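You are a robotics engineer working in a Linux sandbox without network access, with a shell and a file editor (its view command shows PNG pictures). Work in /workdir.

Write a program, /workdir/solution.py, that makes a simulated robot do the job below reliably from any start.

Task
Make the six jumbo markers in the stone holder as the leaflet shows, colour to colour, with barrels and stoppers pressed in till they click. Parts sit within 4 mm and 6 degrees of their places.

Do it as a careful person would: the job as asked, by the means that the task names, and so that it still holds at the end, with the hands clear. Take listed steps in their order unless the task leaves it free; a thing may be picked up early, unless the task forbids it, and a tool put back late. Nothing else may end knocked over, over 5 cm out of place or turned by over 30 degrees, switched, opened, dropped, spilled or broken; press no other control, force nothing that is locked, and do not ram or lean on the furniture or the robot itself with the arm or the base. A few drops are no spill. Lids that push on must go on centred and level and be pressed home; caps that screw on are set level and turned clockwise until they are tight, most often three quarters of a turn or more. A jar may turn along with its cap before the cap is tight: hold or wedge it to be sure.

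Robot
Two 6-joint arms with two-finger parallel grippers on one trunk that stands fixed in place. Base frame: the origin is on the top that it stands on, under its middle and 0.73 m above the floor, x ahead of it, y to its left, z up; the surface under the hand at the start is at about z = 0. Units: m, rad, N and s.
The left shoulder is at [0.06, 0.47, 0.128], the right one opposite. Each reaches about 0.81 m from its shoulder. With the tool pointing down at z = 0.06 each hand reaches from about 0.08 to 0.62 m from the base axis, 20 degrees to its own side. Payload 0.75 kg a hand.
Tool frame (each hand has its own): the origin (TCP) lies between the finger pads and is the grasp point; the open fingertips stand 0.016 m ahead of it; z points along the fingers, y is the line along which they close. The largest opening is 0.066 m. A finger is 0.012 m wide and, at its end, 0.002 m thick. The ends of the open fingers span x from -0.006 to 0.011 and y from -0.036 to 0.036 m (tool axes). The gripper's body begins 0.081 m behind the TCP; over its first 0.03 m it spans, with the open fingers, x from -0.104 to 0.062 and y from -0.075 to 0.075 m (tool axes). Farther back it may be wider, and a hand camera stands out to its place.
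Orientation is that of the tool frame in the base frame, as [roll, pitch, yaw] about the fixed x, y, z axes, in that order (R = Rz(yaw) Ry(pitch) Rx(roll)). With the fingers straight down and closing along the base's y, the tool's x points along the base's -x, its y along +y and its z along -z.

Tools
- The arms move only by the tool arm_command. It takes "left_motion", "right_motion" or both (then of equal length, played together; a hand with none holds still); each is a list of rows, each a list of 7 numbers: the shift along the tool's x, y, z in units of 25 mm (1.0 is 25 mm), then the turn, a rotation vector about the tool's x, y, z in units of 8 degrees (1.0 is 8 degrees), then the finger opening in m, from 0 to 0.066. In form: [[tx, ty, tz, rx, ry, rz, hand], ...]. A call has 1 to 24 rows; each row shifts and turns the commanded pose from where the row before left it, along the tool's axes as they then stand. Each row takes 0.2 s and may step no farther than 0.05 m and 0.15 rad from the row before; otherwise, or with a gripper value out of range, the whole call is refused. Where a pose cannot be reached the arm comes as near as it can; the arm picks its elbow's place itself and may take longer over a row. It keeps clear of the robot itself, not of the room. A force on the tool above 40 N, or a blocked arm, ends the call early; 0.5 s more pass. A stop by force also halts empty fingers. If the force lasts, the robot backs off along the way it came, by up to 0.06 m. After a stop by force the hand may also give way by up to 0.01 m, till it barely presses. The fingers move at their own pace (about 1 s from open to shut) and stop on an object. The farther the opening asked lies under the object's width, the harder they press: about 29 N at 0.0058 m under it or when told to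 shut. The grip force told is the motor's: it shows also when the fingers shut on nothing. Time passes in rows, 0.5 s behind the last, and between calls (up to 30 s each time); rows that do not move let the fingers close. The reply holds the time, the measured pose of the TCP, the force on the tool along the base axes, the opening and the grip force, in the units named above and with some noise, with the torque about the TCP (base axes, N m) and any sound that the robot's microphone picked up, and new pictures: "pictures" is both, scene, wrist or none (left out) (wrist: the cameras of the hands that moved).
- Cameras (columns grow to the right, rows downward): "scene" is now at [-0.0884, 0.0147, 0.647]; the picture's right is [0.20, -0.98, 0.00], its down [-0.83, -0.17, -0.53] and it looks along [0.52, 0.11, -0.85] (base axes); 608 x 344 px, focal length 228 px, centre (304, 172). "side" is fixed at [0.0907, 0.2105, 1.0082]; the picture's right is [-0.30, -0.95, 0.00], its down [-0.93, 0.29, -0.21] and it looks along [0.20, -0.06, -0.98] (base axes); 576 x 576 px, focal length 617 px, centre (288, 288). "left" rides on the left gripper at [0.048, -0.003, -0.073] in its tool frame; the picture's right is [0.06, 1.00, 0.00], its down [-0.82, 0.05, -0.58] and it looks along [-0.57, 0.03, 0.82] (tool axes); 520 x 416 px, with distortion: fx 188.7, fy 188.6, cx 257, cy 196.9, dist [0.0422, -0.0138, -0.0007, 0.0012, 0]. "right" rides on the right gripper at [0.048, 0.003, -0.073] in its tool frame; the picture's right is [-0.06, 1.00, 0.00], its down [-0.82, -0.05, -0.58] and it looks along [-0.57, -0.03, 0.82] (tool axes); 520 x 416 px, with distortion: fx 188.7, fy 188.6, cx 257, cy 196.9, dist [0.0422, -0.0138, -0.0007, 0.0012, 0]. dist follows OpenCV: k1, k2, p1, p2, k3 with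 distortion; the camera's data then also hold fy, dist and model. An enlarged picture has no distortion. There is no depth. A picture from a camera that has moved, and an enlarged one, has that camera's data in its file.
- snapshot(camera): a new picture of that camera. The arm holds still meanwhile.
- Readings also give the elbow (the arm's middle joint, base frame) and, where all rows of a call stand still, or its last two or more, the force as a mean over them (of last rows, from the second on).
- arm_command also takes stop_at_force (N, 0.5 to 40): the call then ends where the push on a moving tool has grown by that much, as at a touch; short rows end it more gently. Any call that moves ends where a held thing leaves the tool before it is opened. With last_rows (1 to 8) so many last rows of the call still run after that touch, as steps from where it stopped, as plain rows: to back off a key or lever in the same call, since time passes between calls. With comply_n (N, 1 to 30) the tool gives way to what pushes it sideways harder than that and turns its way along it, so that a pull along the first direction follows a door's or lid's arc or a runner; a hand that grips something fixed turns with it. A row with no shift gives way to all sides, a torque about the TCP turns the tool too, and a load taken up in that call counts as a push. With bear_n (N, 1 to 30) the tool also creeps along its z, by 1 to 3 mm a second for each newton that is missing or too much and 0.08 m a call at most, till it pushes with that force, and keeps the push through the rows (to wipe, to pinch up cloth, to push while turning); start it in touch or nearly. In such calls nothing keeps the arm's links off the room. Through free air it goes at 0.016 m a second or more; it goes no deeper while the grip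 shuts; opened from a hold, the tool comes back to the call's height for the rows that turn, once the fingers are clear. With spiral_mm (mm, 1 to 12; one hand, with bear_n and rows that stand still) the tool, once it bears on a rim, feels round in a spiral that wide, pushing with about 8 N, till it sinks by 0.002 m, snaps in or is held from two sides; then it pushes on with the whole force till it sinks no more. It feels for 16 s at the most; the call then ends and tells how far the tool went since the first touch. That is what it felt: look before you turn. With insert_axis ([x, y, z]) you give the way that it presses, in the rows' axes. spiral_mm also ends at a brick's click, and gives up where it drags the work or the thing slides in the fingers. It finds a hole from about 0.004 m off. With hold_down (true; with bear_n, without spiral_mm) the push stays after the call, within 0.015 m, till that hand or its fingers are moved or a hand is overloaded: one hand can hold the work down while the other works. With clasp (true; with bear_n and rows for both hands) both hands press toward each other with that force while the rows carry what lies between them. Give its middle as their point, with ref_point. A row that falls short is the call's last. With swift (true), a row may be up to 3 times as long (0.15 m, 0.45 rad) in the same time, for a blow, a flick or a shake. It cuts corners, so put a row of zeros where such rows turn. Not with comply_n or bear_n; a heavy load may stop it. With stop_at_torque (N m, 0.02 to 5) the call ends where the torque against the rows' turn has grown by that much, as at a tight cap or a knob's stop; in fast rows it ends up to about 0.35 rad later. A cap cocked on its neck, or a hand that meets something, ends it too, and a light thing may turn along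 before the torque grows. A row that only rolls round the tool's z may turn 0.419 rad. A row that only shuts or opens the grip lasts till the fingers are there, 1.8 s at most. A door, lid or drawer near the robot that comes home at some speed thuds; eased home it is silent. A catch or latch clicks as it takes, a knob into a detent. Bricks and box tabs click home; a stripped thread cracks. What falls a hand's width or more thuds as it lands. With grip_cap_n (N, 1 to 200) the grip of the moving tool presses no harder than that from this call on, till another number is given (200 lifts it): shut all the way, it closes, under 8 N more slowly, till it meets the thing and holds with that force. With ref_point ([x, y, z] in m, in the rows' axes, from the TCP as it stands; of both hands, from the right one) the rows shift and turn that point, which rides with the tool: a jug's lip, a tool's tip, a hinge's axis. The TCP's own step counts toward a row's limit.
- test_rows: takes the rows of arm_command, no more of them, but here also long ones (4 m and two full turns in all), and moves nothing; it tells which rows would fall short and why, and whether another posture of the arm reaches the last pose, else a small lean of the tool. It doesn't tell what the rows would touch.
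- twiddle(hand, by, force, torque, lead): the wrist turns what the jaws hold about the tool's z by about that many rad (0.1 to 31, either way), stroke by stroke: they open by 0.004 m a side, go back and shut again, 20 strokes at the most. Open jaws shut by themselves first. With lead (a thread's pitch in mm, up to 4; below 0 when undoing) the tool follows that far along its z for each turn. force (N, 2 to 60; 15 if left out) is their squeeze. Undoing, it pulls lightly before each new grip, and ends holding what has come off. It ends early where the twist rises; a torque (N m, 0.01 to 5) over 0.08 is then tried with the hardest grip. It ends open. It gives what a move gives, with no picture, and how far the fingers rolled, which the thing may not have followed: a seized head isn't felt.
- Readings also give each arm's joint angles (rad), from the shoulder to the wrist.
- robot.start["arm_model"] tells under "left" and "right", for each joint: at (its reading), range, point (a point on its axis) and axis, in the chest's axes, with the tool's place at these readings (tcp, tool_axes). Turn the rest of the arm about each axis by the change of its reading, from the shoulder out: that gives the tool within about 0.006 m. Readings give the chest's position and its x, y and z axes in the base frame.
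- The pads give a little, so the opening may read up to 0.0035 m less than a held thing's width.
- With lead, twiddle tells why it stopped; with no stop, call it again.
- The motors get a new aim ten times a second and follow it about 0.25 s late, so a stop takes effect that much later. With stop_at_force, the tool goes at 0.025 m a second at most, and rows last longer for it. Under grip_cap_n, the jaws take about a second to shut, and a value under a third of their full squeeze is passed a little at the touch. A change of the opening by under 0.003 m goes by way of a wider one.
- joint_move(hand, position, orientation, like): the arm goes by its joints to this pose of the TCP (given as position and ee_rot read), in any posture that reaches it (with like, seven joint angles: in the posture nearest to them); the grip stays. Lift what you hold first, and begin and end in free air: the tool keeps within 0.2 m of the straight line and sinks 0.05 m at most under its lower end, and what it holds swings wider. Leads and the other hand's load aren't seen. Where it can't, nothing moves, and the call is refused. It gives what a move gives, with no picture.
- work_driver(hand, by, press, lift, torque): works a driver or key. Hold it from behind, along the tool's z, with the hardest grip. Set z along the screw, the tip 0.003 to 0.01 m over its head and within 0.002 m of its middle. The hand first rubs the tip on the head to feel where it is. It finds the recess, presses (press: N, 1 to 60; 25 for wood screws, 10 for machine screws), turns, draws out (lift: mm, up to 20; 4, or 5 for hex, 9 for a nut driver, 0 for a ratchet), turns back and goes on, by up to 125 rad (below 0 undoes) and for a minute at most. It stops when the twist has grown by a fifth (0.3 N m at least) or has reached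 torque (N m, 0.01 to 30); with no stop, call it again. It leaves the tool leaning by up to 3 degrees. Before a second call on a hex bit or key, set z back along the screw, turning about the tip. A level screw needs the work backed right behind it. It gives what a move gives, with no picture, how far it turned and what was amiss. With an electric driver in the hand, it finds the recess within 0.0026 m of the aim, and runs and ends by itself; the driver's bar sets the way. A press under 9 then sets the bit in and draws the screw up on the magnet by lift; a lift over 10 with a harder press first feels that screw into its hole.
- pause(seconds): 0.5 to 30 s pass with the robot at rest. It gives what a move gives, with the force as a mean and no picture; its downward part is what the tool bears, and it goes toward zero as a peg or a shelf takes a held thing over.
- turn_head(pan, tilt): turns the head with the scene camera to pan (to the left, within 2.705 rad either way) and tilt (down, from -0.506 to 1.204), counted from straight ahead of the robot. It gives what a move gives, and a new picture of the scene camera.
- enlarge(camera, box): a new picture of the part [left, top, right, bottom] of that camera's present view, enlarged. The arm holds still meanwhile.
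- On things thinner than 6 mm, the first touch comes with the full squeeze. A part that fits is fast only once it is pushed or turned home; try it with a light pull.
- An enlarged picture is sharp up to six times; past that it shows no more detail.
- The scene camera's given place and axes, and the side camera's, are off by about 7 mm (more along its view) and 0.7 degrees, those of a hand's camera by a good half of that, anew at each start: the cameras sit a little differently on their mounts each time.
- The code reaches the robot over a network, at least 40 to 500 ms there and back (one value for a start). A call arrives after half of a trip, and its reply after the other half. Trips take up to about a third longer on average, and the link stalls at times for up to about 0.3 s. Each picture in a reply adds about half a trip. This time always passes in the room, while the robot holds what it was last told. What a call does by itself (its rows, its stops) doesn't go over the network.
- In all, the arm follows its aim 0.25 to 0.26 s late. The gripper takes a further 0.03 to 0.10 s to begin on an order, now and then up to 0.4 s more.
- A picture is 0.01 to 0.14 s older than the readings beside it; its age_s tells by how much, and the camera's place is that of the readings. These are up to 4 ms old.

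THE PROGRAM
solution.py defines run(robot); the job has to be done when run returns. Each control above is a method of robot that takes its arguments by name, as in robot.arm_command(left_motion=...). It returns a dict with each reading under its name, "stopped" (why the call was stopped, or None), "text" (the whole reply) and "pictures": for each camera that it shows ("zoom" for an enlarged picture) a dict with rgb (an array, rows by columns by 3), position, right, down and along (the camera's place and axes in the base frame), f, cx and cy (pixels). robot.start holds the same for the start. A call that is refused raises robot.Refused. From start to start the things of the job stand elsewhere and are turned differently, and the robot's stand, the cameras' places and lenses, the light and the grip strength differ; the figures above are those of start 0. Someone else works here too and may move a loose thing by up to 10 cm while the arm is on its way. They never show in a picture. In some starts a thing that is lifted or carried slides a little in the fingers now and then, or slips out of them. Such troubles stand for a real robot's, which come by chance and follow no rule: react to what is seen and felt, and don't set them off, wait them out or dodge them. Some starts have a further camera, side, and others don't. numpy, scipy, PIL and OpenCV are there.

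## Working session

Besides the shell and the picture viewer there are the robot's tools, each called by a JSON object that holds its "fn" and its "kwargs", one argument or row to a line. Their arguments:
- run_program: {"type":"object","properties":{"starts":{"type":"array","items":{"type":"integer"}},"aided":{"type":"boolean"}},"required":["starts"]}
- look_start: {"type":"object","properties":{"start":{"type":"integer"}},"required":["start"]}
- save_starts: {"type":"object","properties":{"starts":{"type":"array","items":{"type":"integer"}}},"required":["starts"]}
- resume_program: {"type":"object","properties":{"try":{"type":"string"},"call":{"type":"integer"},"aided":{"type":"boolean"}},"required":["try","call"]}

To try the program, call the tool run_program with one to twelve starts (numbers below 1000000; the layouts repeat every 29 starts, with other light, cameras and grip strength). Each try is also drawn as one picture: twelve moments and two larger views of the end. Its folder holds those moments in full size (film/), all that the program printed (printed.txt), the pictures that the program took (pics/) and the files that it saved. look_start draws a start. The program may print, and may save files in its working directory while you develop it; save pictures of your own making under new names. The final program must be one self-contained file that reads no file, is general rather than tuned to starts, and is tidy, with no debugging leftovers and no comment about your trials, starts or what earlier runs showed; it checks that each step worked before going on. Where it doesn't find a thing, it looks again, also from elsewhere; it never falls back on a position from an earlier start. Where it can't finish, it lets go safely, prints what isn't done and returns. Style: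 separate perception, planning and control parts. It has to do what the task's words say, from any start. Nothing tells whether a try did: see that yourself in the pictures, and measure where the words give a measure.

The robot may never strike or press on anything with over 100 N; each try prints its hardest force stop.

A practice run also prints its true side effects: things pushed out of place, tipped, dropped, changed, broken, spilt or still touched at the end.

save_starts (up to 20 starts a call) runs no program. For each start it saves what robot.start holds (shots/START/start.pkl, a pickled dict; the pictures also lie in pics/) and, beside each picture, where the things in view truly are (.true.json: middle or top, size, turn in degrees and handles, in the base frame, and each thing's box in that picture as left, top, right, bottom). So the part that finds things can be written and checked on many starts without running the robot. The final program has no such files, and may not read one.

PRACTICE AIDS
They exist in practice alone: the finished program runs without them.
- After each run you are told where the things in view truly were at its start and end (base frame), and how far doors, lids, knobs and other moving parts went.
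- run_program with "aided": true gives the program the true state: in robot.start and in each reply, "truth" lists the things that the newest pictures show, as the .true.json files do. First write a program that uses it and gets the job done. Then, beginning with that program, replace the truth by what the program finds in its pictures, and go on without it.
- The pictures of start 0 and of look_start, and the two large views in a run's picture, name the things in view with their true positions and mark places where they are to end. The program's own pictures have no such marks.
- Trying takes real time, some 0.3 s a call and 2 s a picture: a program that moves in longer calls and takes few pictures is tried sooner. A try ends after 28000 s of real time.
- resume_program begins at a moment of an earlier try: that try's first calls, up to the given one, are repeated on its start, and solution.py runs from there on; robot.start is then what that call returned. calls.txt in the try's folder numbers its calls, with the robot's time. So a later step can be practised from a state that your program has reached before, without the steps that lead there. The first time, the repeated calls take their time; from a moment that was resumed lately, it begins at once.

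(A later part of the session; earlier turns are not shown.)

```bash
cd /workdir; cat src/d1_survey.py src/d2_eye.py
```

```text
# ======================================================================================
# Perception: finding things anywhere in a picture
# ======================================================================================

WORK_AREA = np.array([(0.0, 0.35, 0.0), (0.0, -0.35, 0.0), (0.56, -0.42, 0.0), (0.56, 0.4, 0.0),
                      (0.45, 0.56, 0.14), (0.12, 0.56, 0.14)])
CELL = 0.0035
TABLE = np.stack(np.meshgrid(np.arange(-0.02, 0.66, CELL), np.arange(-0.55, 0.62, CELL), 0.0, indexing="ij"), -1)[:, :, 0]
HOLE = Shape("hole", 0.0, 0.0074, (Piece(((0.0074, 0.0), (0.0074, -0.0001)), DARK),))


def overview(robot):
    """A sharp picture of the work area, put together from four enlargements."""
    wide = View(robot.turn_head(pan=0.1, tilt=1.0)["pictures"]["scene"])
    corners, frame = wide.pixels(wide.stated, WORK_AREA), np.array([wide.width, wide.height])
    size = frame * min(0.5, (np.ptp(corners, axis=0) / frame).max() / 2)
    origin = np.clip((corners.min(0) + corners.max(0)) / 2 - size, 0, frame - 2 * size)
    tiles = [[robot.enlarge(camera="scene", box=np.r_[origin + size * (i, j), origin + size * (i + 1, j + 1)].tolist())
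              ["pictures"]["zoom"] for i in range(2)] for j in range(2)]
    return View(dict(tiles[0][0], rgb=np.vstack([np.hstack([tile["rgb"] for tile in row]) for row in tiles])))


class Survey:
    """Brings the world up to date with one picture, taken from a known camera pose."""

    def __init__(self, world, view, camera):
        self.world, self.view, self.camera = world, view, camera

    def update(self, held):
        """Find the blocks and all parts that are neither fitted nor held. What is hidden keeps its pose."""
        world = self.world
        if not self.find_holder():
            raise Trouble("the holder is not in sight")
        parts = [part for part in world.parts.values() if not part.fitted and part not in held]
        for shape, rack in world.racks.items():
            self.find_rack(rack, shape, [part for part in parts if part.shape is shape
                                         and (part.block is rack or not part.local)])
        if world.leaflet is None:
            world.leaflet = self.find_leaflet()
        world.bare_spots = self.find_bare_spots()
        for part in parts:
            if not part.block:
                part.put(self.find_loose(part) or part.local)

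    def at_height(self, point, height):
        """The point on the same line of sight at another height."""
        eye = self.camera.p
        return eye + (point - eye) * (height - eye[2]) / (point[2] - eye[2])

    def likeness(self, shape, top, spots):
        """For each paint and spot: how well a part standing there, with its top at that height, fits the picture."""
        outline = Outline(part_strokes(Part(shape, 0), Pose(), np.array([0.4, 0.0, 0.6]), 800.0))
        outline = outline[(outline.points[:, 2] > -0.05) & (outline.kinds == (DARK if shape is HOLE else 0))]
        outline = outline[::max(1, len(outline) // 16)]
        toward = unit((self.camera.p - spots) * LEVEL)
        across = np.cross(UP, toward)
        score = 0.0
        for sign in (1, -1):
            for x, y, z in outline.points - sign * 0.0025 * outline.outward:
                pixels = self.view.pixels(self.camera, spots * LEVEL + x * toward + y * across + (top + z) * UP)
                score += sign * self.view.lookup(self.view.paints, pixels, slice(None)) * self.view.inside(pixels)
        return score / len(outline)

    # ---------------------------------------------------------------- holder and racks

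    def search_block(self, block, maps):
        """The pose in which a block's holes collect the most from these maps, one over the table for each hole."""
        nearness = 0.0 if not block.pose else -10.0 * (norm(TABLE - block.pose.p, axis=-1) > 0.16)
        best = -np.inf, None
        for yaw in np.radians(np.arange(0, 360, 2.5)):
            steps = np.rint(block.holes @ turn(yaw * UP)[:2, :2].T / CELL).astype(int)
            total = nearness + sum(np.roll(layer, -step, (0, 1)) for layer, step in zip(maps, steps))
            if total.max() > best[0]:
                best = total.max(), on_table(*TABLE.reshape(-1, 3)[total.argmax(), :2], yaw)
        return best[1]

    def fit_block(self, block, pose):
        """Set a block down near this pose where its outline fits best; return the share of it that fits."""
        block.pose = pose
        things = self.world.with_parts(block)
        middle = pose.p + UP * np.mean([block.size[2]] + [part.local.p[2] for part in things[1:]])
        fit = fit_camera(self.view, self.camera, lambda camera: world_outline(self.view, camera, self.world, things),
                         (0.01, 0.01, 0.01, 0.01, 0.01, 0.05), middle, reaches=(6, 4, 3, 2))
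        moved = self.camera @ fit.camera.inverse()
        block.pose = on_table(*self.at_height(moved(middle), middle[2])[:2], (moved @ pose).yaw)
        return fit.share() if fit.count() > 40 else 0.0

    def find_holder(self):
        holder, before = self.world.holder, self.world.holder.pose
        for colour in range(6):
            self.world.parts[CAP, colour].stand_in(holder, colour, FITTED_TOP[CAP])
        if before and self.fit_block(holder, before) > 0.65:
            return True
        maps = self.likeness(CAP, FITTED_TOP[CAP], TABLE)[:6]
        for part in self.world.with_parts(holder)[1:]:
            if part.fitted and part.shape is not CAP:
                maps[part.colour] += self.likeness(part.shape, FITTED_TOP[part.shape], TABLE)[part.colour]
        found = self.fit_block(holder, self.search_block(holder, maps)) > 0.4
        holder.pose = holder.pose if found else before
        return found

    def fill_rack(self, shape, parts, pose):
        """See which of these parts stand in which holes of their rack if it has this pose, and fit it."""
        rack = self.world.racks[shape]
        spots = pose(np.c_[rack.holes, np.zeros(len(rack.holes))]) + lattice((0.004, 0.002), (0.004, 0.002), (0, 1))[:, None]
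        likeness = self.likeness(shape, RACKED_TOP[shape], spots).max(1)[[part.colour for part in parts]]
        for part in parts:
            part.put(None)
        for row, hole in zip(*linear_sum_assignment(-likeness)):
            if likeness[row, hole] > 0.4:
                parts[row].stand_in(rack, hole, RACKED_TOP[shape])
        return self.fit_block(rack, pose)

    def find_rack(self, rack, shape, parts):
        before = rack.pose
        if before and self.fill_rack(shape, parts, before) > 0.65:
            return True
        layer = 0.7 * self.likeness(HOLE, rack.size[2], TABLE)[DARK]
        if parts:
            layer = np.maximum(layer, self.likeness(shape, RACKED_TOP[shape], TABLE)[[p.colour for p in parts]].max(0))
        found = self.fill_rack(shape, parts, self.search_block(rack, [layer] * len(rack.holes))) > 0.4
        if not found:
            rack.pose = before
            for part in parts:
                part.put(None)
        return found

    # ---------------------------------------------------------------- loose parts

    def seeds(self, part, near, radius):
        """Spots of the table or of a block's top where the part's paint shows and nothing known explains it."""
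        cells = TABLE + part.shape.radius * UP
        pixels = self.view.pixels(self.camera, cells)
        paint = self.view.lookup(self.view.paints, pixels, part.colour) * self.view.shows(self.camera, cells)
        painted = paint > 0.2
        others = [(other.shape, other.pose) for other in self.world.located()
                  if other.colour == part.colour and other is not part]
        paint[painted] *= ~hidden(cells[painted], self.camera.p, others, swell=0.004)
        blobs = cv2.blur(paint, (3, 3)) - cv2.blur(paint, (13, 13))
        blobs[(norm((TABLE - near) * LEVEL, axis=-1) > radius) | self.world.behind_leaflet(TABLE)] = 0
        for _ in range(4):
            if blobs.max() < 0.3:
                break
            point = cells.reshape(-1, 3)[blobs.argmax()]
            blobs[norm(cells - point, axis=-1) < 0.025] = 0
            yield point * LEVEL
            for block in self.world.blocks():
                above = self.at_height(point, point[2] + block.size[2])
                if (abs(block.pose.inverse()(above)[:2]) < np.array(block.size[:2]) / 2).all():
                    yield above - point[2] * UP

    def guesses(self, part, spot):
        """The few ways of standing or lying near a spot that suit the part's paint best."""
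        shape, scored = part.shape, []
        for axis in (*level_directions(24), *([UP, -UP] if shape is STOPPER else [])):
            pose = resting(shape, spot, axis)
            shifts = lattice((0.01, 0.002), (0.01, 0.002), (shape.length / 2, 0.002)) @ pose.R.T
            outline = part_outline(self.view, self.camera, part, pose)
            shift, score = best_shift(self.view, self.camera, outline, shifts[abs(shifts[:, 2]) < 0.001], 0.0015)
            scored.append((score + (axis[2] > 0.5), pose.shifted(shift)))
        return [pose for _, pose in sorted(scored, key=lambda entry: -entry[0])[:5]]

    def try_pose(self, part, pose):
        """Fit a loose part from this pose on, at the same height: the fit's merit and the pose."""
        view, camera = self.view, self.camera
        fitted, fit = fit_part(view, camera, part, pose, (0.004, 0.004, 0.004, 0.02, 0.02, 0.2),
                               lambda points: visible(view, camera, self.world, points, part), (4, 3, 2, 2))
        seen = len(fit.outline) / max(len(part_outline(view, camera, part, fitted)), 1)
        usual = 0.12 * np.round(pose.axis[2])  # a standing stopper's outline can pass for a lying one's
        middle = fitted(part.shape.tip / 2)
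        note("   loose", part.name, pose.p * 1000, pose.axis, fit.count(), round(fit.share(), 2), round(seen, 2))  # DEV
        return ((fit.share() * min(1.0, 0.4 + seen) + usual) * (fit.count() >= 12),
                fitted.shifted(self.at_height(middle, pose(part.shape.tip / 2)[2]) - middle))

    def find_loose(self, part, near=(0.0, 0.0, 0.0), radius=np.inf):
        """The pose of a part that stands or lies about, or None."""
        tries = [self.try_pose(part, pose) for spot in self.seeds(part, near, radius) for pose in self.guesses(part, spot)]
        merit, pose = max(tries, key=lambda entry: entry[0], default=(0.0, None))
        note("  found", part.name, round(merit, 2), sorted([round(t[0], 2) for t in tries])[::-1][:8])  # DEV
        return pose if merit > 0.6 else None

    # ---------------------------------------------------------------- surroundings

    def find_leaflet(self):
        """The ends of the foot of the leaflet, a large white sheet that stands behind the work."""
        pixels = self.view.pixels(self.camera, TABLE)
        saturation, value = (self.view.lookup(image, pixels) for image in (self.view.saturation, self.view.value))
        shown = self.view.inside(pixels)
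        white = shown & (saturation < 0.6 * np.median(saturation[shown])) & (value > 0.85 * np.median(value[shown]))
        holder = abs(self.world.holder.pose.inverse()(TABLE))[..., :2] < np.array(self.world.holder.size[:2]) / 2 + 0.03
        white &= ~holder.all(-1) & (TABLE[..., 0] > 0.25) & (abs(TABLE[..., 1]) < 0.5)
        white = cv2.morphologyEx(white.astype(np.uint8), cv2.MORPH_CLOSE, np.ones((3, 3)))
        _, labels, stats, _ = cv2.connectedComponentsWithStats(cv2.morphologyEx(white, cv2.MORPH_OPEN, np.ones((5, 5))))
        if len(stats) < 2 or stats[1:, cv2.CC_STAT_AREA].max() * CELL ** 2 < 0.01:
            return None
        sheet = labels == 1 + stats[1:, cv2.CC_STAT_AREA].argmax()
        rim = cv2.convexHull(TABLE[sheet][:, :2].astype(np.float32))[:, 0].astype(float)
        sides = np.roll(rim, -1, 0) - rim
        foot = unit(sides[np.argmax(-sides[:, 1])])
        back = np.array([-foot[1], foot[0]])
        low = rim[rim @ back < (rim @ back).min() + 0.03] @ foot
        return np.array([np.r_[(rim @ back).min() * back + end * foot, 0.0] for end in (low.min(), low.max())])

    def find_bare_spots(self):
        """Spots in front of the robot round which the picture shows nothing but the table's own colour."""
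        pixels = self.view.pixels(self.camera, TABLE)
        colour = self.view.lookup(self.view.smooth, pixels)
        tint = colour / (colour.sum(-1, keepdims=True) + 1e-3)
        shown = self.view.inside(pixels)
        plain = shown & (norm(tint - np.median(tint[shown], axis=0), axis=-1) < 0.06)
        bare = cv2.erode(plain.astype(np.uint8), np.ones((21, 21)))
        return TABLE[::7, ::7][bare[::7, ::7] > 0]


# ======================================================================================
# Perception: a hand's camera
# ======================================================================================

class Eye:
    """Takes a hand's pictures and knows where its camera sits in the grip's frame."""

    def __init__(self, robot, side):
        self.robot, self.side, self.mount = robot, side, None

    def enlarged(self, zoom, top=0.0):
        raw = self.robot.start["pictures"][self.side]
        height, width = np.array(raw["rgb"].shape[:2]) / zoom
        box = [raw["cx"] - width / 2, top * height, raw["cx"] + width / 2, (top + 1) * height]
        return View(self.robot.enlarge(camera=self.side, box=[float(x) for x in box])["pictures"]["zoom"])

    def calibrate(self, grip, opening):
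        """Find the camera's place from the open fingertips; return whether they showed clearly."""
        view = self.enlarged(2.2, 0.4)
        fit = fit_mount(view, grip.inverse() @ view.stated, opening)
        self.mount = fit.camera
        shown_fit("mount", view, fit, self.mount.p * 1000)  # DEV
        return fit.share() > 0.75

    def look(self, world, grip, opening, zoom=1.8):
        view = self.enlarged(zoom)
        mask_fingers(view, self.mount, opening)
        return CloseLook(world, view, self.mount, grip)


class CloseLook:
    """What one picture from a hand's camera tells about the hand, the part in it and the things before it."""

    def __init__(self, world, view, mount, grip):
        self.world, self.view, self.mount = world, view, mount
        self.camera = grip @ mount
        self.held = []  # the shape in the fingers, with its pose in the grip's frame

    @property
    def grip(self):
        return self.camera @ self.mount.inverse()

    def hiding(self, camera):
        return [(shape, camera @ self.mount.inverse() @ in_hand) for shape, in_hand in self.held]

    def block_outline(self, block, camera, but=None):
        things = [thing for thing in self.world.with_parts(block) if thing is not but]
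        return world_outline(self.view, camera, self.world, things, self.hiding(camera))

    def clearest_block(self):
        return max(self.world.blocks(), key=lambda block: len(self.block_outline(block, self.camera)))

    def locate(self, block, span, but=None):
        """Find the camera's true pose from a block that is within span of where it should show."""
        shifts = lattice((span, span / 12), (span, span / 12), (span / 2, span / 6))
        shift, _ = best_shift(self.view, self.camera, self.block_outline(block, self.camera, but), shifts)
        fit = fit_camera(self.view, self.camera.shifted(-shift), lambda camera: self.block_outline(block, camera, but),
                         (span / 2, span), prior=self.camera, reaches=(12, 8, 5, 3, 2, 2)[(span < 0.02):])
        shown_fit("locate " + block.name, self.view, fit, (fit.camera.p - self.camera.p) * 1000, np.degrees(rotvec_of(fit.camera.R @ self.camera.R.T)))  # DEV
        if fit.share() < 0.4 or fit.count() < 50:
            return False
        self.camera = fit.camera
        return True

    def measure(self, part, pose, span):
        """The true pose of a part that is within span of this pose, or None if it does not show there."""
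        def shown(points):
            return visible(self.view, self.camera, self.world, points, part, self.hiding(self.camera))

        outline = part_outline(self.view, self.camera, part, pose)
        shifts = lattice((span, 0.001), (span, 0.001), (span / 2, 0.002))
        shift, _ = best_shift(self.view, self.camera, outline[shown(outline.points)], shifts, 0.0015)
        tilt = 0.01 if part.shape is STOPPER else 0.03
        fits = [fit_part(self.view, self.camera, part, start, (0.003, 0.003, 0.003, tilt, tilt, 0.1), shown)
                for start in (pose, pose.shifted(shift))]
        found, fit = max(fits, key=lambda entry: entry[1].count())
        shown_fit("measure " + part.name, self.view, fit, (found.p - pose.p) * 1000, found.axis)  # DEV
        return found if fit.share() > 0.45 and fit.count() > 20 else None

    def measure_held(self, part, in_hand, settled):
        """A held part's pose in the grip's frame, or None if it does not show.

        It may have slid or swung between the pads. A settled pose only gives way to a clearly better one.
        """
        view, mount = self.view, self.mount

        def shown(points):
            return view.shows(mount, points)

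        shifts, guesses = lattice((0.007, 0.001), (0.0, 1.0), (0.016, 0.001)), []
        for angle in np.radians(np.arange(-40, 41, 4)):
            pose = in_hand.turned(turn([0.0, angle, 0.0]), PINCH)
            outline = part_outline(view, mount, part, pose)
            along = np.column_stack([np.cross([0.0, 1.0, 0.0], pose.axis), [0.0, 1.0, 0.0], pose.axis])
            shift, score = best_shift(view, mount, outline[shown(outline.points)], shifts @ along.T, 0.001)
            guesses.append((score - 0.1 * abs(angle), pose.shifted(shift)))
        free = (0.003, 0.001, 0.003, 0.01, 0.03 if part.shape is STOPPER else 0.06, 0.01)
        kept, kept_fit = fit_part(view, mount, part, in_hand, (1e-5, 1e-4) if settled else free, shown)
        moved, moved_fit = fit_part(view, mount, part, max(guesses, key=lambda entry: entry[0])[1], free, shown)
        shown_fit("held kept " + part.name, view, kept_fit, kept.p * 1000, np.degrees(slant_of(kept)), kept(part.shape.tip) * 1000)  # DEV
        shown_fit("held moved " + part.name, view, moved_fit, moved.p * 1000, np.degrees(slant_of(moved)), moved(part.shape.tip) * 1000)  # DEV
        pose, fit = (moved, moved_fit) if moved_fit.share() > kept_fit.share() + 0.15 else (kept, kept_fit)
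        if fit.share() < 0.35:
            return None
        self.held = [(part.shape, pose)]
        return pose

    def search(self, part, near=(0.0, 0.0, 0.0), radius=np.inf):
        return Survey(self.world, self.view, self.camera).find_loose(part, near, radius)
```

```bash
cd /workdir; cat src/e_plan.py src/f_arm.py
```

```text
# ======================================================================================
# Planning: the arm, the grasp and the way
# ======================================================================================

UPPER_ARM, FOREARM, WRIST_TO_TCP = 0.306, 0.300, 0.200
REACH = 0.590               # of the wrist from the shoulder, a little short of the stretched arm
WRIST_PITCH = (0.32, 2.08)  # clear of the straight wrist and of the joint's stop
WRIST_ROLL = 2.6
LENS = np.array([0.046, 0.0, -0.074])
HOVER = 0.035               # the gap at which a hand first looks at what it is to take or enter
SPINS = turn(np.radians(np.arange(0, 360, 10))[:, None] * UP)
SLANTS = np.radians([-140, -125, -110, -90, -70, -55, -30, -15, 0, 10, 18, 26, 34, 42, 49, 55, 61, 75, 90, 110, 125, 140])
BEST_SLANT = {BARREL: 0.35, CORE: 0.55, STOPPER: 0.5}
RELAY_COST = 3.0            # of setting a part down and taking it again


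class Linkage:
    """An arm's geometry, and how its grip truly lies from where the readings put the TCP.

    A posture is the arm's heading, the slopes of upper arm and forearm and the wrist's roll, pitch and roll.
    """

    def __init__(self, shoulder):
        self.shoulder = shoulder
        self.offset = np.zeros(3)
        self.grip_in_tool = Pose((0.0029, 0.0, 0.0008))

    def grip(self, tool):
        return (tool @ self.grip_in_tool).shifted(self.offset)

    def tool(self, grip):
        return grip.shifted(-self.offset) @ self.grip_in_tool.inverse()

    def correct(self, tool, grip):
        """Take in that the grip was seen at this pose while the readings gave that tool pose."""
        self.grip_in_tool = Pose(self.grip_in_tool.p, tool.R.T @ grip.R)
        self.offset = grip.p - tool(self.grip_in_tool.p)

    @staticmethod
    def forearm_frames(heading, slope):
        return Rotation.from_euler("ZY", np.c_[heading, np.pi / 2 - slope])

    def postures(self, grips):
        """The nearest postures within the arm's limits, and the strain in each (infinite where it falls short)."""
        tools = self.tool(grips)
        x, y, height = (tools.p - WRIST_TO_TCP * tools.axis - self.shoulder).T
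        wanted = norm([x, y, height], axis=0)
        span = np.clip(wanted, 0.16, REACH)
        slope, heading = np.arcsin(np.clip(height / span, -1, 1)), np.arctan2(y, x)
        upper = slope + np.arccos((UPPER_ARM ** 2 + span ** 2 - FOREARM ** 2) / (2 * UPPER_ARM * span))
        fore = slope - np.arccos((FOREARM ** 2 + span ** 2 - UPPER_ARM ** 2) / (2 * FOREARM * span))
        wrist = self.forearm_frames(heading, fore).as_matrix().swapaxes(1, 2) @ tools.R
        roll, spin = np.arctan2(wrist[:, 1, 2], wrist[:, 0, 2]), np.arctan2(wrist[:, 2, 1], -wrist[:, 2, 0])
        pitch = np.arccos(np.clip(wrist[:, 2, 2], -1, 1))
        allowed = np.clip(pitch, *WRIST_PITCH)
        strain = (1.5 * excess(span, 0.49, REACH) + excess(pitch, 0.7, WRIST_PITCH[0]) + excess(pitch, 1.85, WRIST_PITCH[1])
                  + excess(np.hypot(x, y), 0.14, 0.07) + 0.2 * roll ** 2 + 0.1 * spin ** 2)
        short = (span != wanted) | (pitch != allowed) | (abs(roll) > 2.0) | (abs(spin) > WRIST_ROLL) | (abs(heading) > 2.0)
        return np.c_[heading, upper, fore, roll, allowed, spin], np.where(short, np.inf, strain)

    def frames(self, postures):
        """The grip's pose, the elbow and the wrist in each posture."""
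        heading, upper, fore = postures.T[:3]
        forearm = self.forearm_frames(heading, fore)
        elbow = self.shoulder + UPPER_ARM * self.forearm_frames(heading, upper).apply(UP)
        wrist = elbow + FOREARM * forearm.apply(UP)
        R = (forearm * Rotation.from_euler("ZYZ", postures[:, 3:])).as_matrix()
        return self.grip(Pose(wrist + WRIST_TO_TCP * R[..., 2], R)), elbow, wrist


def excess(value, harmless, limit):
    """A cost that grows from 0 at a harmless value to 1 at the limit."""
    return np.maximum((value - harmless) / (limit - harmless), 0.0) ** 2


def gripper_hull(opening):
    """Points on the gripper in the grip's frame, each with the room that it needs as a fourth column."""
    points = []
    for back in (0.0, 0.006, 0.012, 0.02, 0.028, 0.038, 0.048, 0.06, 0.075):
        grown = min(back, 0.06)
        half, thickness = 0.005 + 0.38 * grown, 0.002 + 0.43 * grown
        points += [(x, side * (opening / 2 + y), TIP - back, 0.0015 + 0.08 * back) for side in (-1, 1)
                   for x in np.linspace(-half, half, 3) for y in (0.0, thickness)]
    for box in (((-0.021, 0.021), (-0.075, 0.075), (-0.098, -0.073)),    # the fingers' rail
                ((0.038, 0.061), (-0.012, 0.012), (-0.095, -0.072)),     # the hand's camera
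                ((-0.107, -0.06), (-0.025, 0.025), (-0.115, -0.092)),    # the bracket opposite
                ((-0.125, -0.04), (-0.025, 0.025), (-0.14, -0.12))):
        xs, ys, zs = (np.linspace(low, high, 1 + int(np.ceil((high - low) / 0.025))) for low, high in box)
        points += [(x, y, z, 0.009) for x in xs for y in ys for z in zs]
    return np.array(points + [(0.0, 0.0, z, 0.048) for z in (-0.14, -0.17, -0.2)])


def part_hull(shape, pose):
    heights = np.arange(0.005, shape.length, 0.008)
    return np.c_[pose(-heights[:, None] * UP), np.full(len(heights), shape.radius)]


class Obstacles:
    """All that an arm must keep clear of, as boxes with their upright edges rounded."""

    def __init__(self, world, linkages, but=()):
        self.solids = []
        for part in world.located():
            if part not in but:
                radius, length = part.shape.radius, part.shape.length
                self.add(part.pose @ Pose(-length / 2 * UP), (radius, radius, length / 2), radius)
        for block in world.blocks():
            self.add(block.pose @ Pose(block.size[2] / 2 * UP), np.array(block.size) / 2, 0.0)
        self.add(Pose(), (0.045, 0.045, 0.7), 0.045)  # the head's pole and its foot
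        self.add(Pose(), (0.07, 0.07, 0.03), 0.07)
        for linkage in linkages:
            self.add(Pose(linkage.shoulder * LEVEL), (0.075, 0.075, 0.16), 0.075)
            self.add(Pose(linkage.shoulder * LEVEL), (0.105, 0.105, 0.02), 0.105)
        if world.leaflet is not None:
            left, right = world.leaflet
            back = unit(np.cross(left - right, UP))
            sheet = Pose((left + right) / 2, attitude(np.cos(0.4) * UP + np.sin(0.4) * back))
            self.add(sheet @ Pose((0.1, 0.0, 0.1)), (0.1, norm(left - right) / 2 + 0.01, 0.2), 0.0)

    def add(self, pose, half, rounding):
        self.solids.append((pose, np.array(half) - rounding * LEVEL, rounding))

    def distance(self, points, most=0.1):
        """How far each point is from the nearest solid, up to most."""
        flat = points.reshape(-1, 3)
        nearest = np.full(len(flat), most)
        x, y, z = (np.ascontiguousarray(c) for c in flat.T)
        for pose, half, rounding in self.solids:
            low, high = (pose.p + sign * (abs(pose.R) @ half + rounding + most) for sign in (-1, 1))
            near = np.flatnonzero((x > low[0]) & (x < high[0]) & (y > low[1]) & (y < high[1]) & (z < high[2]))
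            a, b, c = (abs((flat[near] - pose.p) @ pose.R) - half).T
            side = np.hypot(np.maximum(a, 0), np.maximum(b, 0)) + np.minimum(np.maximum(a, b), 0) - rounding
            gap = np.hypot(np.maximum(side, 0), np.maximum(c, 0)) + np.minimum(np.maximum(side, c), 0)
            nearest[near] = np.minimum(nearest[near], gap)
        return nearest.reshape(points.shape[:-1])

    def clearance(self, linkage, postures, hull):
        """The least room to spare round the hand and the forearm in each posture."""
        grips, elbow, wrist = linkage.frames(postures)
        hand = hull[:, :3] @ grips.R.swapaxes(1, 2) + grips.p[:, None]
        forearm = wrist[:, None] + np.linspace(0.1, 1, 7)[:, None] * (elbow - wrist)[:, None]
        return np.minimum((np.minimum(self.distance(hand, 0.085), hand[..., 2] + 0.004) - hull[:, 3]).min(1),
                          self.distance(forearm).min(1) - 0.055)


def working_opening(shape):
    return 2 * shape.radius + 0.015


def holds(shape):
    """The ways to hold a part, as its poses in the grip's frame: each depth of pinch with each slant."""
    R = np.tile(turn((np.pi + SLANTS)[:, None] * [0.0, 1.0, 0.0]), (len(shape.pinches), 1, 1))
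    return Pose(PINCH + np.repeat(shape.pinches, len(SLANTS))[:, None] * R[..., 2], R)


def slant_of(in_hand):
    """The angle between the fingers and the part's axis; above 0, its tip lies on the camera's side."""
    return np.arctan2(-in_hand.axis[..., 0], -in_hand.axis[..., 2])


def pinch_of(in_hand):
    return ((in_hand.p - PINCH) * in_hand.axis).sum(-1)


def clearing_lift(shape, pose, in_hand):
    """How far the hand must rise from gripping a part till the fingertips are clear of it."""
    return 0.006 + pinch_of(in_hand) * max(pose.axis[2], 0.0) + shape.radius * norm(pose.axis[:2])


@dataclass
class Move:
    """A plan to take a part with one arm and set it into a seat."""
    cost: float
    side: str
    grip: Pose
    seat: Seat


class Planner:
    def __init__(self, world, linkages):
        self.world, self.linkages = world, linkages

    def obstacles(self, *but):
        return Obstacles(self.world, self.linkages.values(), but)

    def best_grips(self, side, part, pose, in_hand, rise, host=None, shunned=()):
        """For each way of holding a part at this pose: the cost of the best grip pose, and that pose.

        The hand has to be able to come straight down from rise above, and to see the part on the way.
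        Grips like the shunned ones cost more.
        """
        linkage, obstacles, count = self.linkages[side], self.obstacles(part, host), len(in_hand.p)
        spun = Pose(np.tile(pose.p, (len(SPINS), 1)), attitude(pose.axis) @ SPINS)
        ways, spins = np.divmod(np.arange(count * len(SPINS)), len(SPINS))
        grips, rises = spun[spins] @ in_hand[ways].inverse(), (rise + np.zeros(count))[ways, None] * UP
        cost = np.where((grips.axis[:, 2] < -0.42) & (abs(grips.R[:, 2, 1]) < 0.15), 0.0, np.inf)
        for other in shunned:
            cost += 3.0 * np.exp(-(norm(grips.R - other.R, axis=(1, 2)) / 0.6) ** 2)
        hull = gripper_hull(working_opening(part.shape))
        for share, weight in ((0.0, 1.0), (1.0, 0.3), (0.5, 0.0)):
            live = np.flatnonzero(np.isfinite(cost))
            if not len(live):
                break
            postures, strain = linkage.postures(grips[live].shifted(share * rises[live]))
            fine = np.isfinite(strain)
            room = np.full(len(live), -1.0)
            if fine.any():
                room[fine] = obstacles.clearance(linkage, postures[fine], hull)
            cost[live] += np.where(room < 0, np.inf, weight * np.where(fine, strain, 0) + 1.5 * excess(room, 0.01, 0.0))
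        live = np.flatnonzero(np.isfinite(cost))
        watched = host.pose.p - 0.008 * UP if host else grips[live](PINCH)
        sight = watched + np.linspace(0.1, 0.8, 12)[:, None, None] * (grips[live](LENS) + rises[live] / 2 - watched)
        cost[live] += 2.0 * (obstacles.distance(sight, 0.01).min(0) < 0.003)
        best = cost.reshape(count, -1).argmin(1) + np.arange(count) * len(SPINS)
        return cost[best], grips[best]

    def setting_grips(self, side, part, seat, in_hand, shunned=()):
        """Like best_grips, for setting a part into a seat. The camera has to see its tip and the hole."""
        cost, grips = self.best_grips(side, part, seat.pose, in_hand, seat.depth + HOVER, seat.host, shunned)
        if seat.depth:
            slant, sight = slant_of(in_hand), in_hand(part.shape.tip - HOVER * UP) - LENS
            cost = (cost + ((slant - BEST_SLANT[part.shape]) / 0.4) ** 2 + 4 * excess(slant, 0.2, 0.0)
                    + 4 * excess(np.arctan2(sight[:, 0], sight[:, 2]), 0.1, 0.18)
                    + 0.6 * (pinch_of(in_hand) > 0.025))
        return np.where(cost < 30.0, cost, np.inf), grips

    def interim_seats(self, part):
        """Places to set a part down on the way: free holes of its rack and bare spots of the table."""
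        spots = self.world.bare_spots
        spots = spots[self.obstacles(part).distance(spots, 0.2) > 0.045 + part.shape.length / 2]
        spots = spots[np.argsort(norm(spots - (0.25, 0.0, 0.0), axis=1))]
        chosen = []
        for spot in spots:
            if len(chosen) < 8 and all(norm(spot - other) > 0.07 for other in chosen):
                chosen.append(spot)
        upright = [Seat(resting(STOPPER, spot, UP)) for spot in chosen if part.shape is STOPPER]
        lying = [Seat(resting(part.shape, spot, axis)) for spot in chosen for axis in level_directions(8)]
        return self.world.rack_seats(part) + upright, lying

    def plan(self, part, shunned):
        """The best move that brings a part into its marker, or to where the next move can.

        shunned lists the grips that have failed, for each arm.
        """
        sides, final, ways = list(self.linkages), self.world.final_seat(part), holds(part.shape)
        rise = clearing_lift(part.shape, part.pose, ways) + HOVER
        taking = {side: self.best_grips(side, part, part.pose, ways, rise, shunned=shunned[side]) for side in sides}
        fitting = {side: self.setting_grips(side, part, final, ways)[0] for side in sides}

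        def move_to(seat, setting, further):
            total = np.array([taking[side][0] + setting[side] for side in sides])
            arm, way = np.unravel_index(total.argmin(), total.shape)
            return Move(total.min() + further, sides[arm], taking[sides[arm]][1][way], seat)

        best = move_to(final, fitting, 0.0)
        least = min(taking[side][0].min() for side in sides) + min(fitting[side].min() for side in sides) + RELAY_COST
        for seats in self.interim_seats(part):
            for seat in seats:
                if best.cost <= least + 1.0:
                    break
                setting = {side: self.setting_grips(side, part, seat, ways)[0] for side in sides}
                further = min((setting[side] + fitting[side]).min() for side in sides) + RELAY_COST
                best = min(best, move_to(seat, setting, further), key=lambda move: move.cost)
            least += 3.0
        if not np.isfinite(best.cost):
            raise Trouble(f"no way to move the {part.name}")
        return best

    def plan_held(self, side, part, in_hand, seats, shunned=()):
        """The best move into one of these seats for a part as it is held, or None."""
        options = [(*self.setting_grips(side, part, seat, in_hand[None], shunned), seat) for seat in seats]
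        return min((Move(cost[0], side, grips[0], seat) for cost, grips, seat in options if np.isfinite(cost[0])),
                   key=lambda move: move.cost, default=None)

    def vantage(self, side, grip, hull):
        """The nearest pose back along the fingers that has plenty of room all round."""
        linkage = self.linkages[side]
        postures, _ = linkage.postures(grip.shifted(-np.arange(0.015, 0.3, 0.02)[:, None] * grip.axis))
        room = self.obstacles().clearance(linkage, postures, hull)
        return linkage.frames(postures)[0][np.argmax(np.minimum(room, 0.03))]

    def route(self, side, start, goal, hull):
        """The grip's poses along the lowest clear way from start to goal, in three legs: up, across and down."""
        linkage, obstacles, best = self.linkages[side], self.obstacles(), None
        for extra in np.arange(0.0, 0.2, 0.025):
            height = max(start.p[2], goal.p[2]) + extra
            up, down = (linkage.postures(end.shifted(np.linspace(
                0.0, height - end.p[2], 2 + int((height - end.p[2]) / 0.03))[:, None] * UP))[0] for end in (start, goal))
            legs = [up, np.linspace(up[-1], down[-1], 2 + int(abs(up[-1] - down[-1]).max() / 0.07)), down[::-1]]
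            postures = np.vstack(legs)
            places = linkage.frames(postures)[0].p
            aside = np.minimum(*(norm((places - end.p) * LEVEL, axis=1) for end in (start, goal)))
            spare = obstacles.clearance(linkage, postures, hull) - np.minimum(aside, 0.025)
            spare = spare[aside > 0.002].min(initial=0.0)
            if best is None or spare > best[0] + 0.002:
                best = spare, legs
            if spare >= 0.0:
                break
        return [linkage.frames(leg)[0] for leg in best[1] if abs(leg[-1] - leg[0]).max() > 0.003]


# ======================================================================================
# Control: one arm
# ======================================================================================

FULLY_OPEN = 0.066
TOUCH = 6.0  # N: a growth of the force that the joints' friction does not explain


def line(a, b, stride):
    """Poses from a (left out) to b, no farther apart than one row may step."""
    rotation = rotvec_of(b.R @ a.R.T)
    count = int(max(1, np.ceil(norm(b.p - a.p) / stride), np.ceil(norm(rotation) / 0.14)))
    return [Pose(a.p + share * (b.p - a.p), turn(share * rotation) @ a.R) for share in np.arange(1, count + 1) / count]


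class Arm:
    """Moves one arm and keeps its readings."""

    def __init__(self, robot, side):
        self.robot, self.side = robot, side
        chest = Pose(robot.start["chest position"], np.transpose(robot.start["chest axes"]))
        self.linkage = Linkage(chest(np.array(robot.start["arm_model"][side]["point"][1])))
        self.clicks = 0
        self.read(robot.start)
        self.aim = self.tool  # where the rows have left the commanded pose
        self.asked_opening = FULLY_OPEN
        self.drag = 3.0       # the upward force that friction shows on the way down

    def read(self, reply):
        self.tool = Pose(reply[f"{self.side}_position"],
                         Rotation.from_euler("xyz", reply[f"{self.side}_ee_rot"]).as_matrix())
        self.force = np.array(reply[f"{self.side}_ft_force"])
        self.opening = reply[f"{self.side}_grip_width"]
        self.clicks += "snap" in reply["text"]

    @property
    def grip(self):
        return self.linkage.grip(self.tool)

    @property
    def push(self):
        """How hard the hand presses down on something."""
        return self.force[2] - self.drag

    def command(self, *aims, stride=0.045):
        """Lead the commanded pose through these tool poses."""
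        rows = []
        for aim in aims:
            for pose in line(self.aim, aim, stride):
                step = self.aim.inverse() @ pose
                rows.append(np.r_[step.p / 0.025, rotvec_of(step.R) / np.radians(8), self.asked_opening].tolist())
                self.aim = pose
        for first in range(0, len(rows), 24):
            reply = self.robot.arm_command(**{f"{self.side}_motion": rows[first:first + 24]})
            self.read(reply)
            trace(self, rows, reply)  # DEV
            if reply["stopped"] or "out of reach" in reply["text"]:
                self.aim = self.tool
                raise Trouble(f"the {self.side} arm stopped: {reply['stopped'] or 'out of reach'}")

    def shift(self, by, stride=0.045):
        self.command(self.aim.shifted(by), stride=stride)

    def set_opening(self, opening):
        self.asked_opening = float(opening)
        self.command(self.aim)

    def relax(self):
        """Stop pressing, so that the hand does not jump when the fingers open."""
        self.command(Pose(self.tool.p - 0.002 * UP, self.aim.R))

    def follow(self, legs):
        """Go along a route, coming to rest after each leg so that no corner is cut."""
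        for leg in legs:
            tools = self.linkage.tool(leg)
            self.command(*(tools[i] for i in range(1, len(tools.p))))

    def lower(self, goal, point, tolerance):
        """Bring the grip down to its goal pose, steering so that this point of its frame comes out right.

        The joints' friction keeps the path straight only while they turn one way, so a miss is
        mended by rising and coming down again.
        """
        for attempt in range(4):
            forces = []
            for _ in range(16):
                miss = goal(point) - self.grip(point)
                sideways, height = miss * LEVEL, -miss[2]
                if height < 0.0012:
                    break
                twist = rotvec_of(goal.R @ self.grip.R.T)
                aim = self.aim.turned(turn(twist * (height > 0.012 and norm(twist) > 0.012)), self.tool(point))
                gain = 0.5 if norm(sideways) < 0.001 else 0.9
                self.command(aim.shifted(gain * sideways - np.clip(0.55 * height, 0.002, 0.02) * UP))
                if self.push > TOUCH:
                    raise Trouble(f"the {self.side} hand met something on its way down")
                forces.append(self.force[2])
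            if len(forces) > 2:
                self.drag = max(np.median(forces[-3:]), 2.0)
            note("  lowered", attempt, miss * 1000)  # DEV
            if norm(sideways) < tolerance * (1 + 0.25 * attempt) or attempt == 3:
                return
            self.shift(0.024 * UP + 0.5 * sideways)
```

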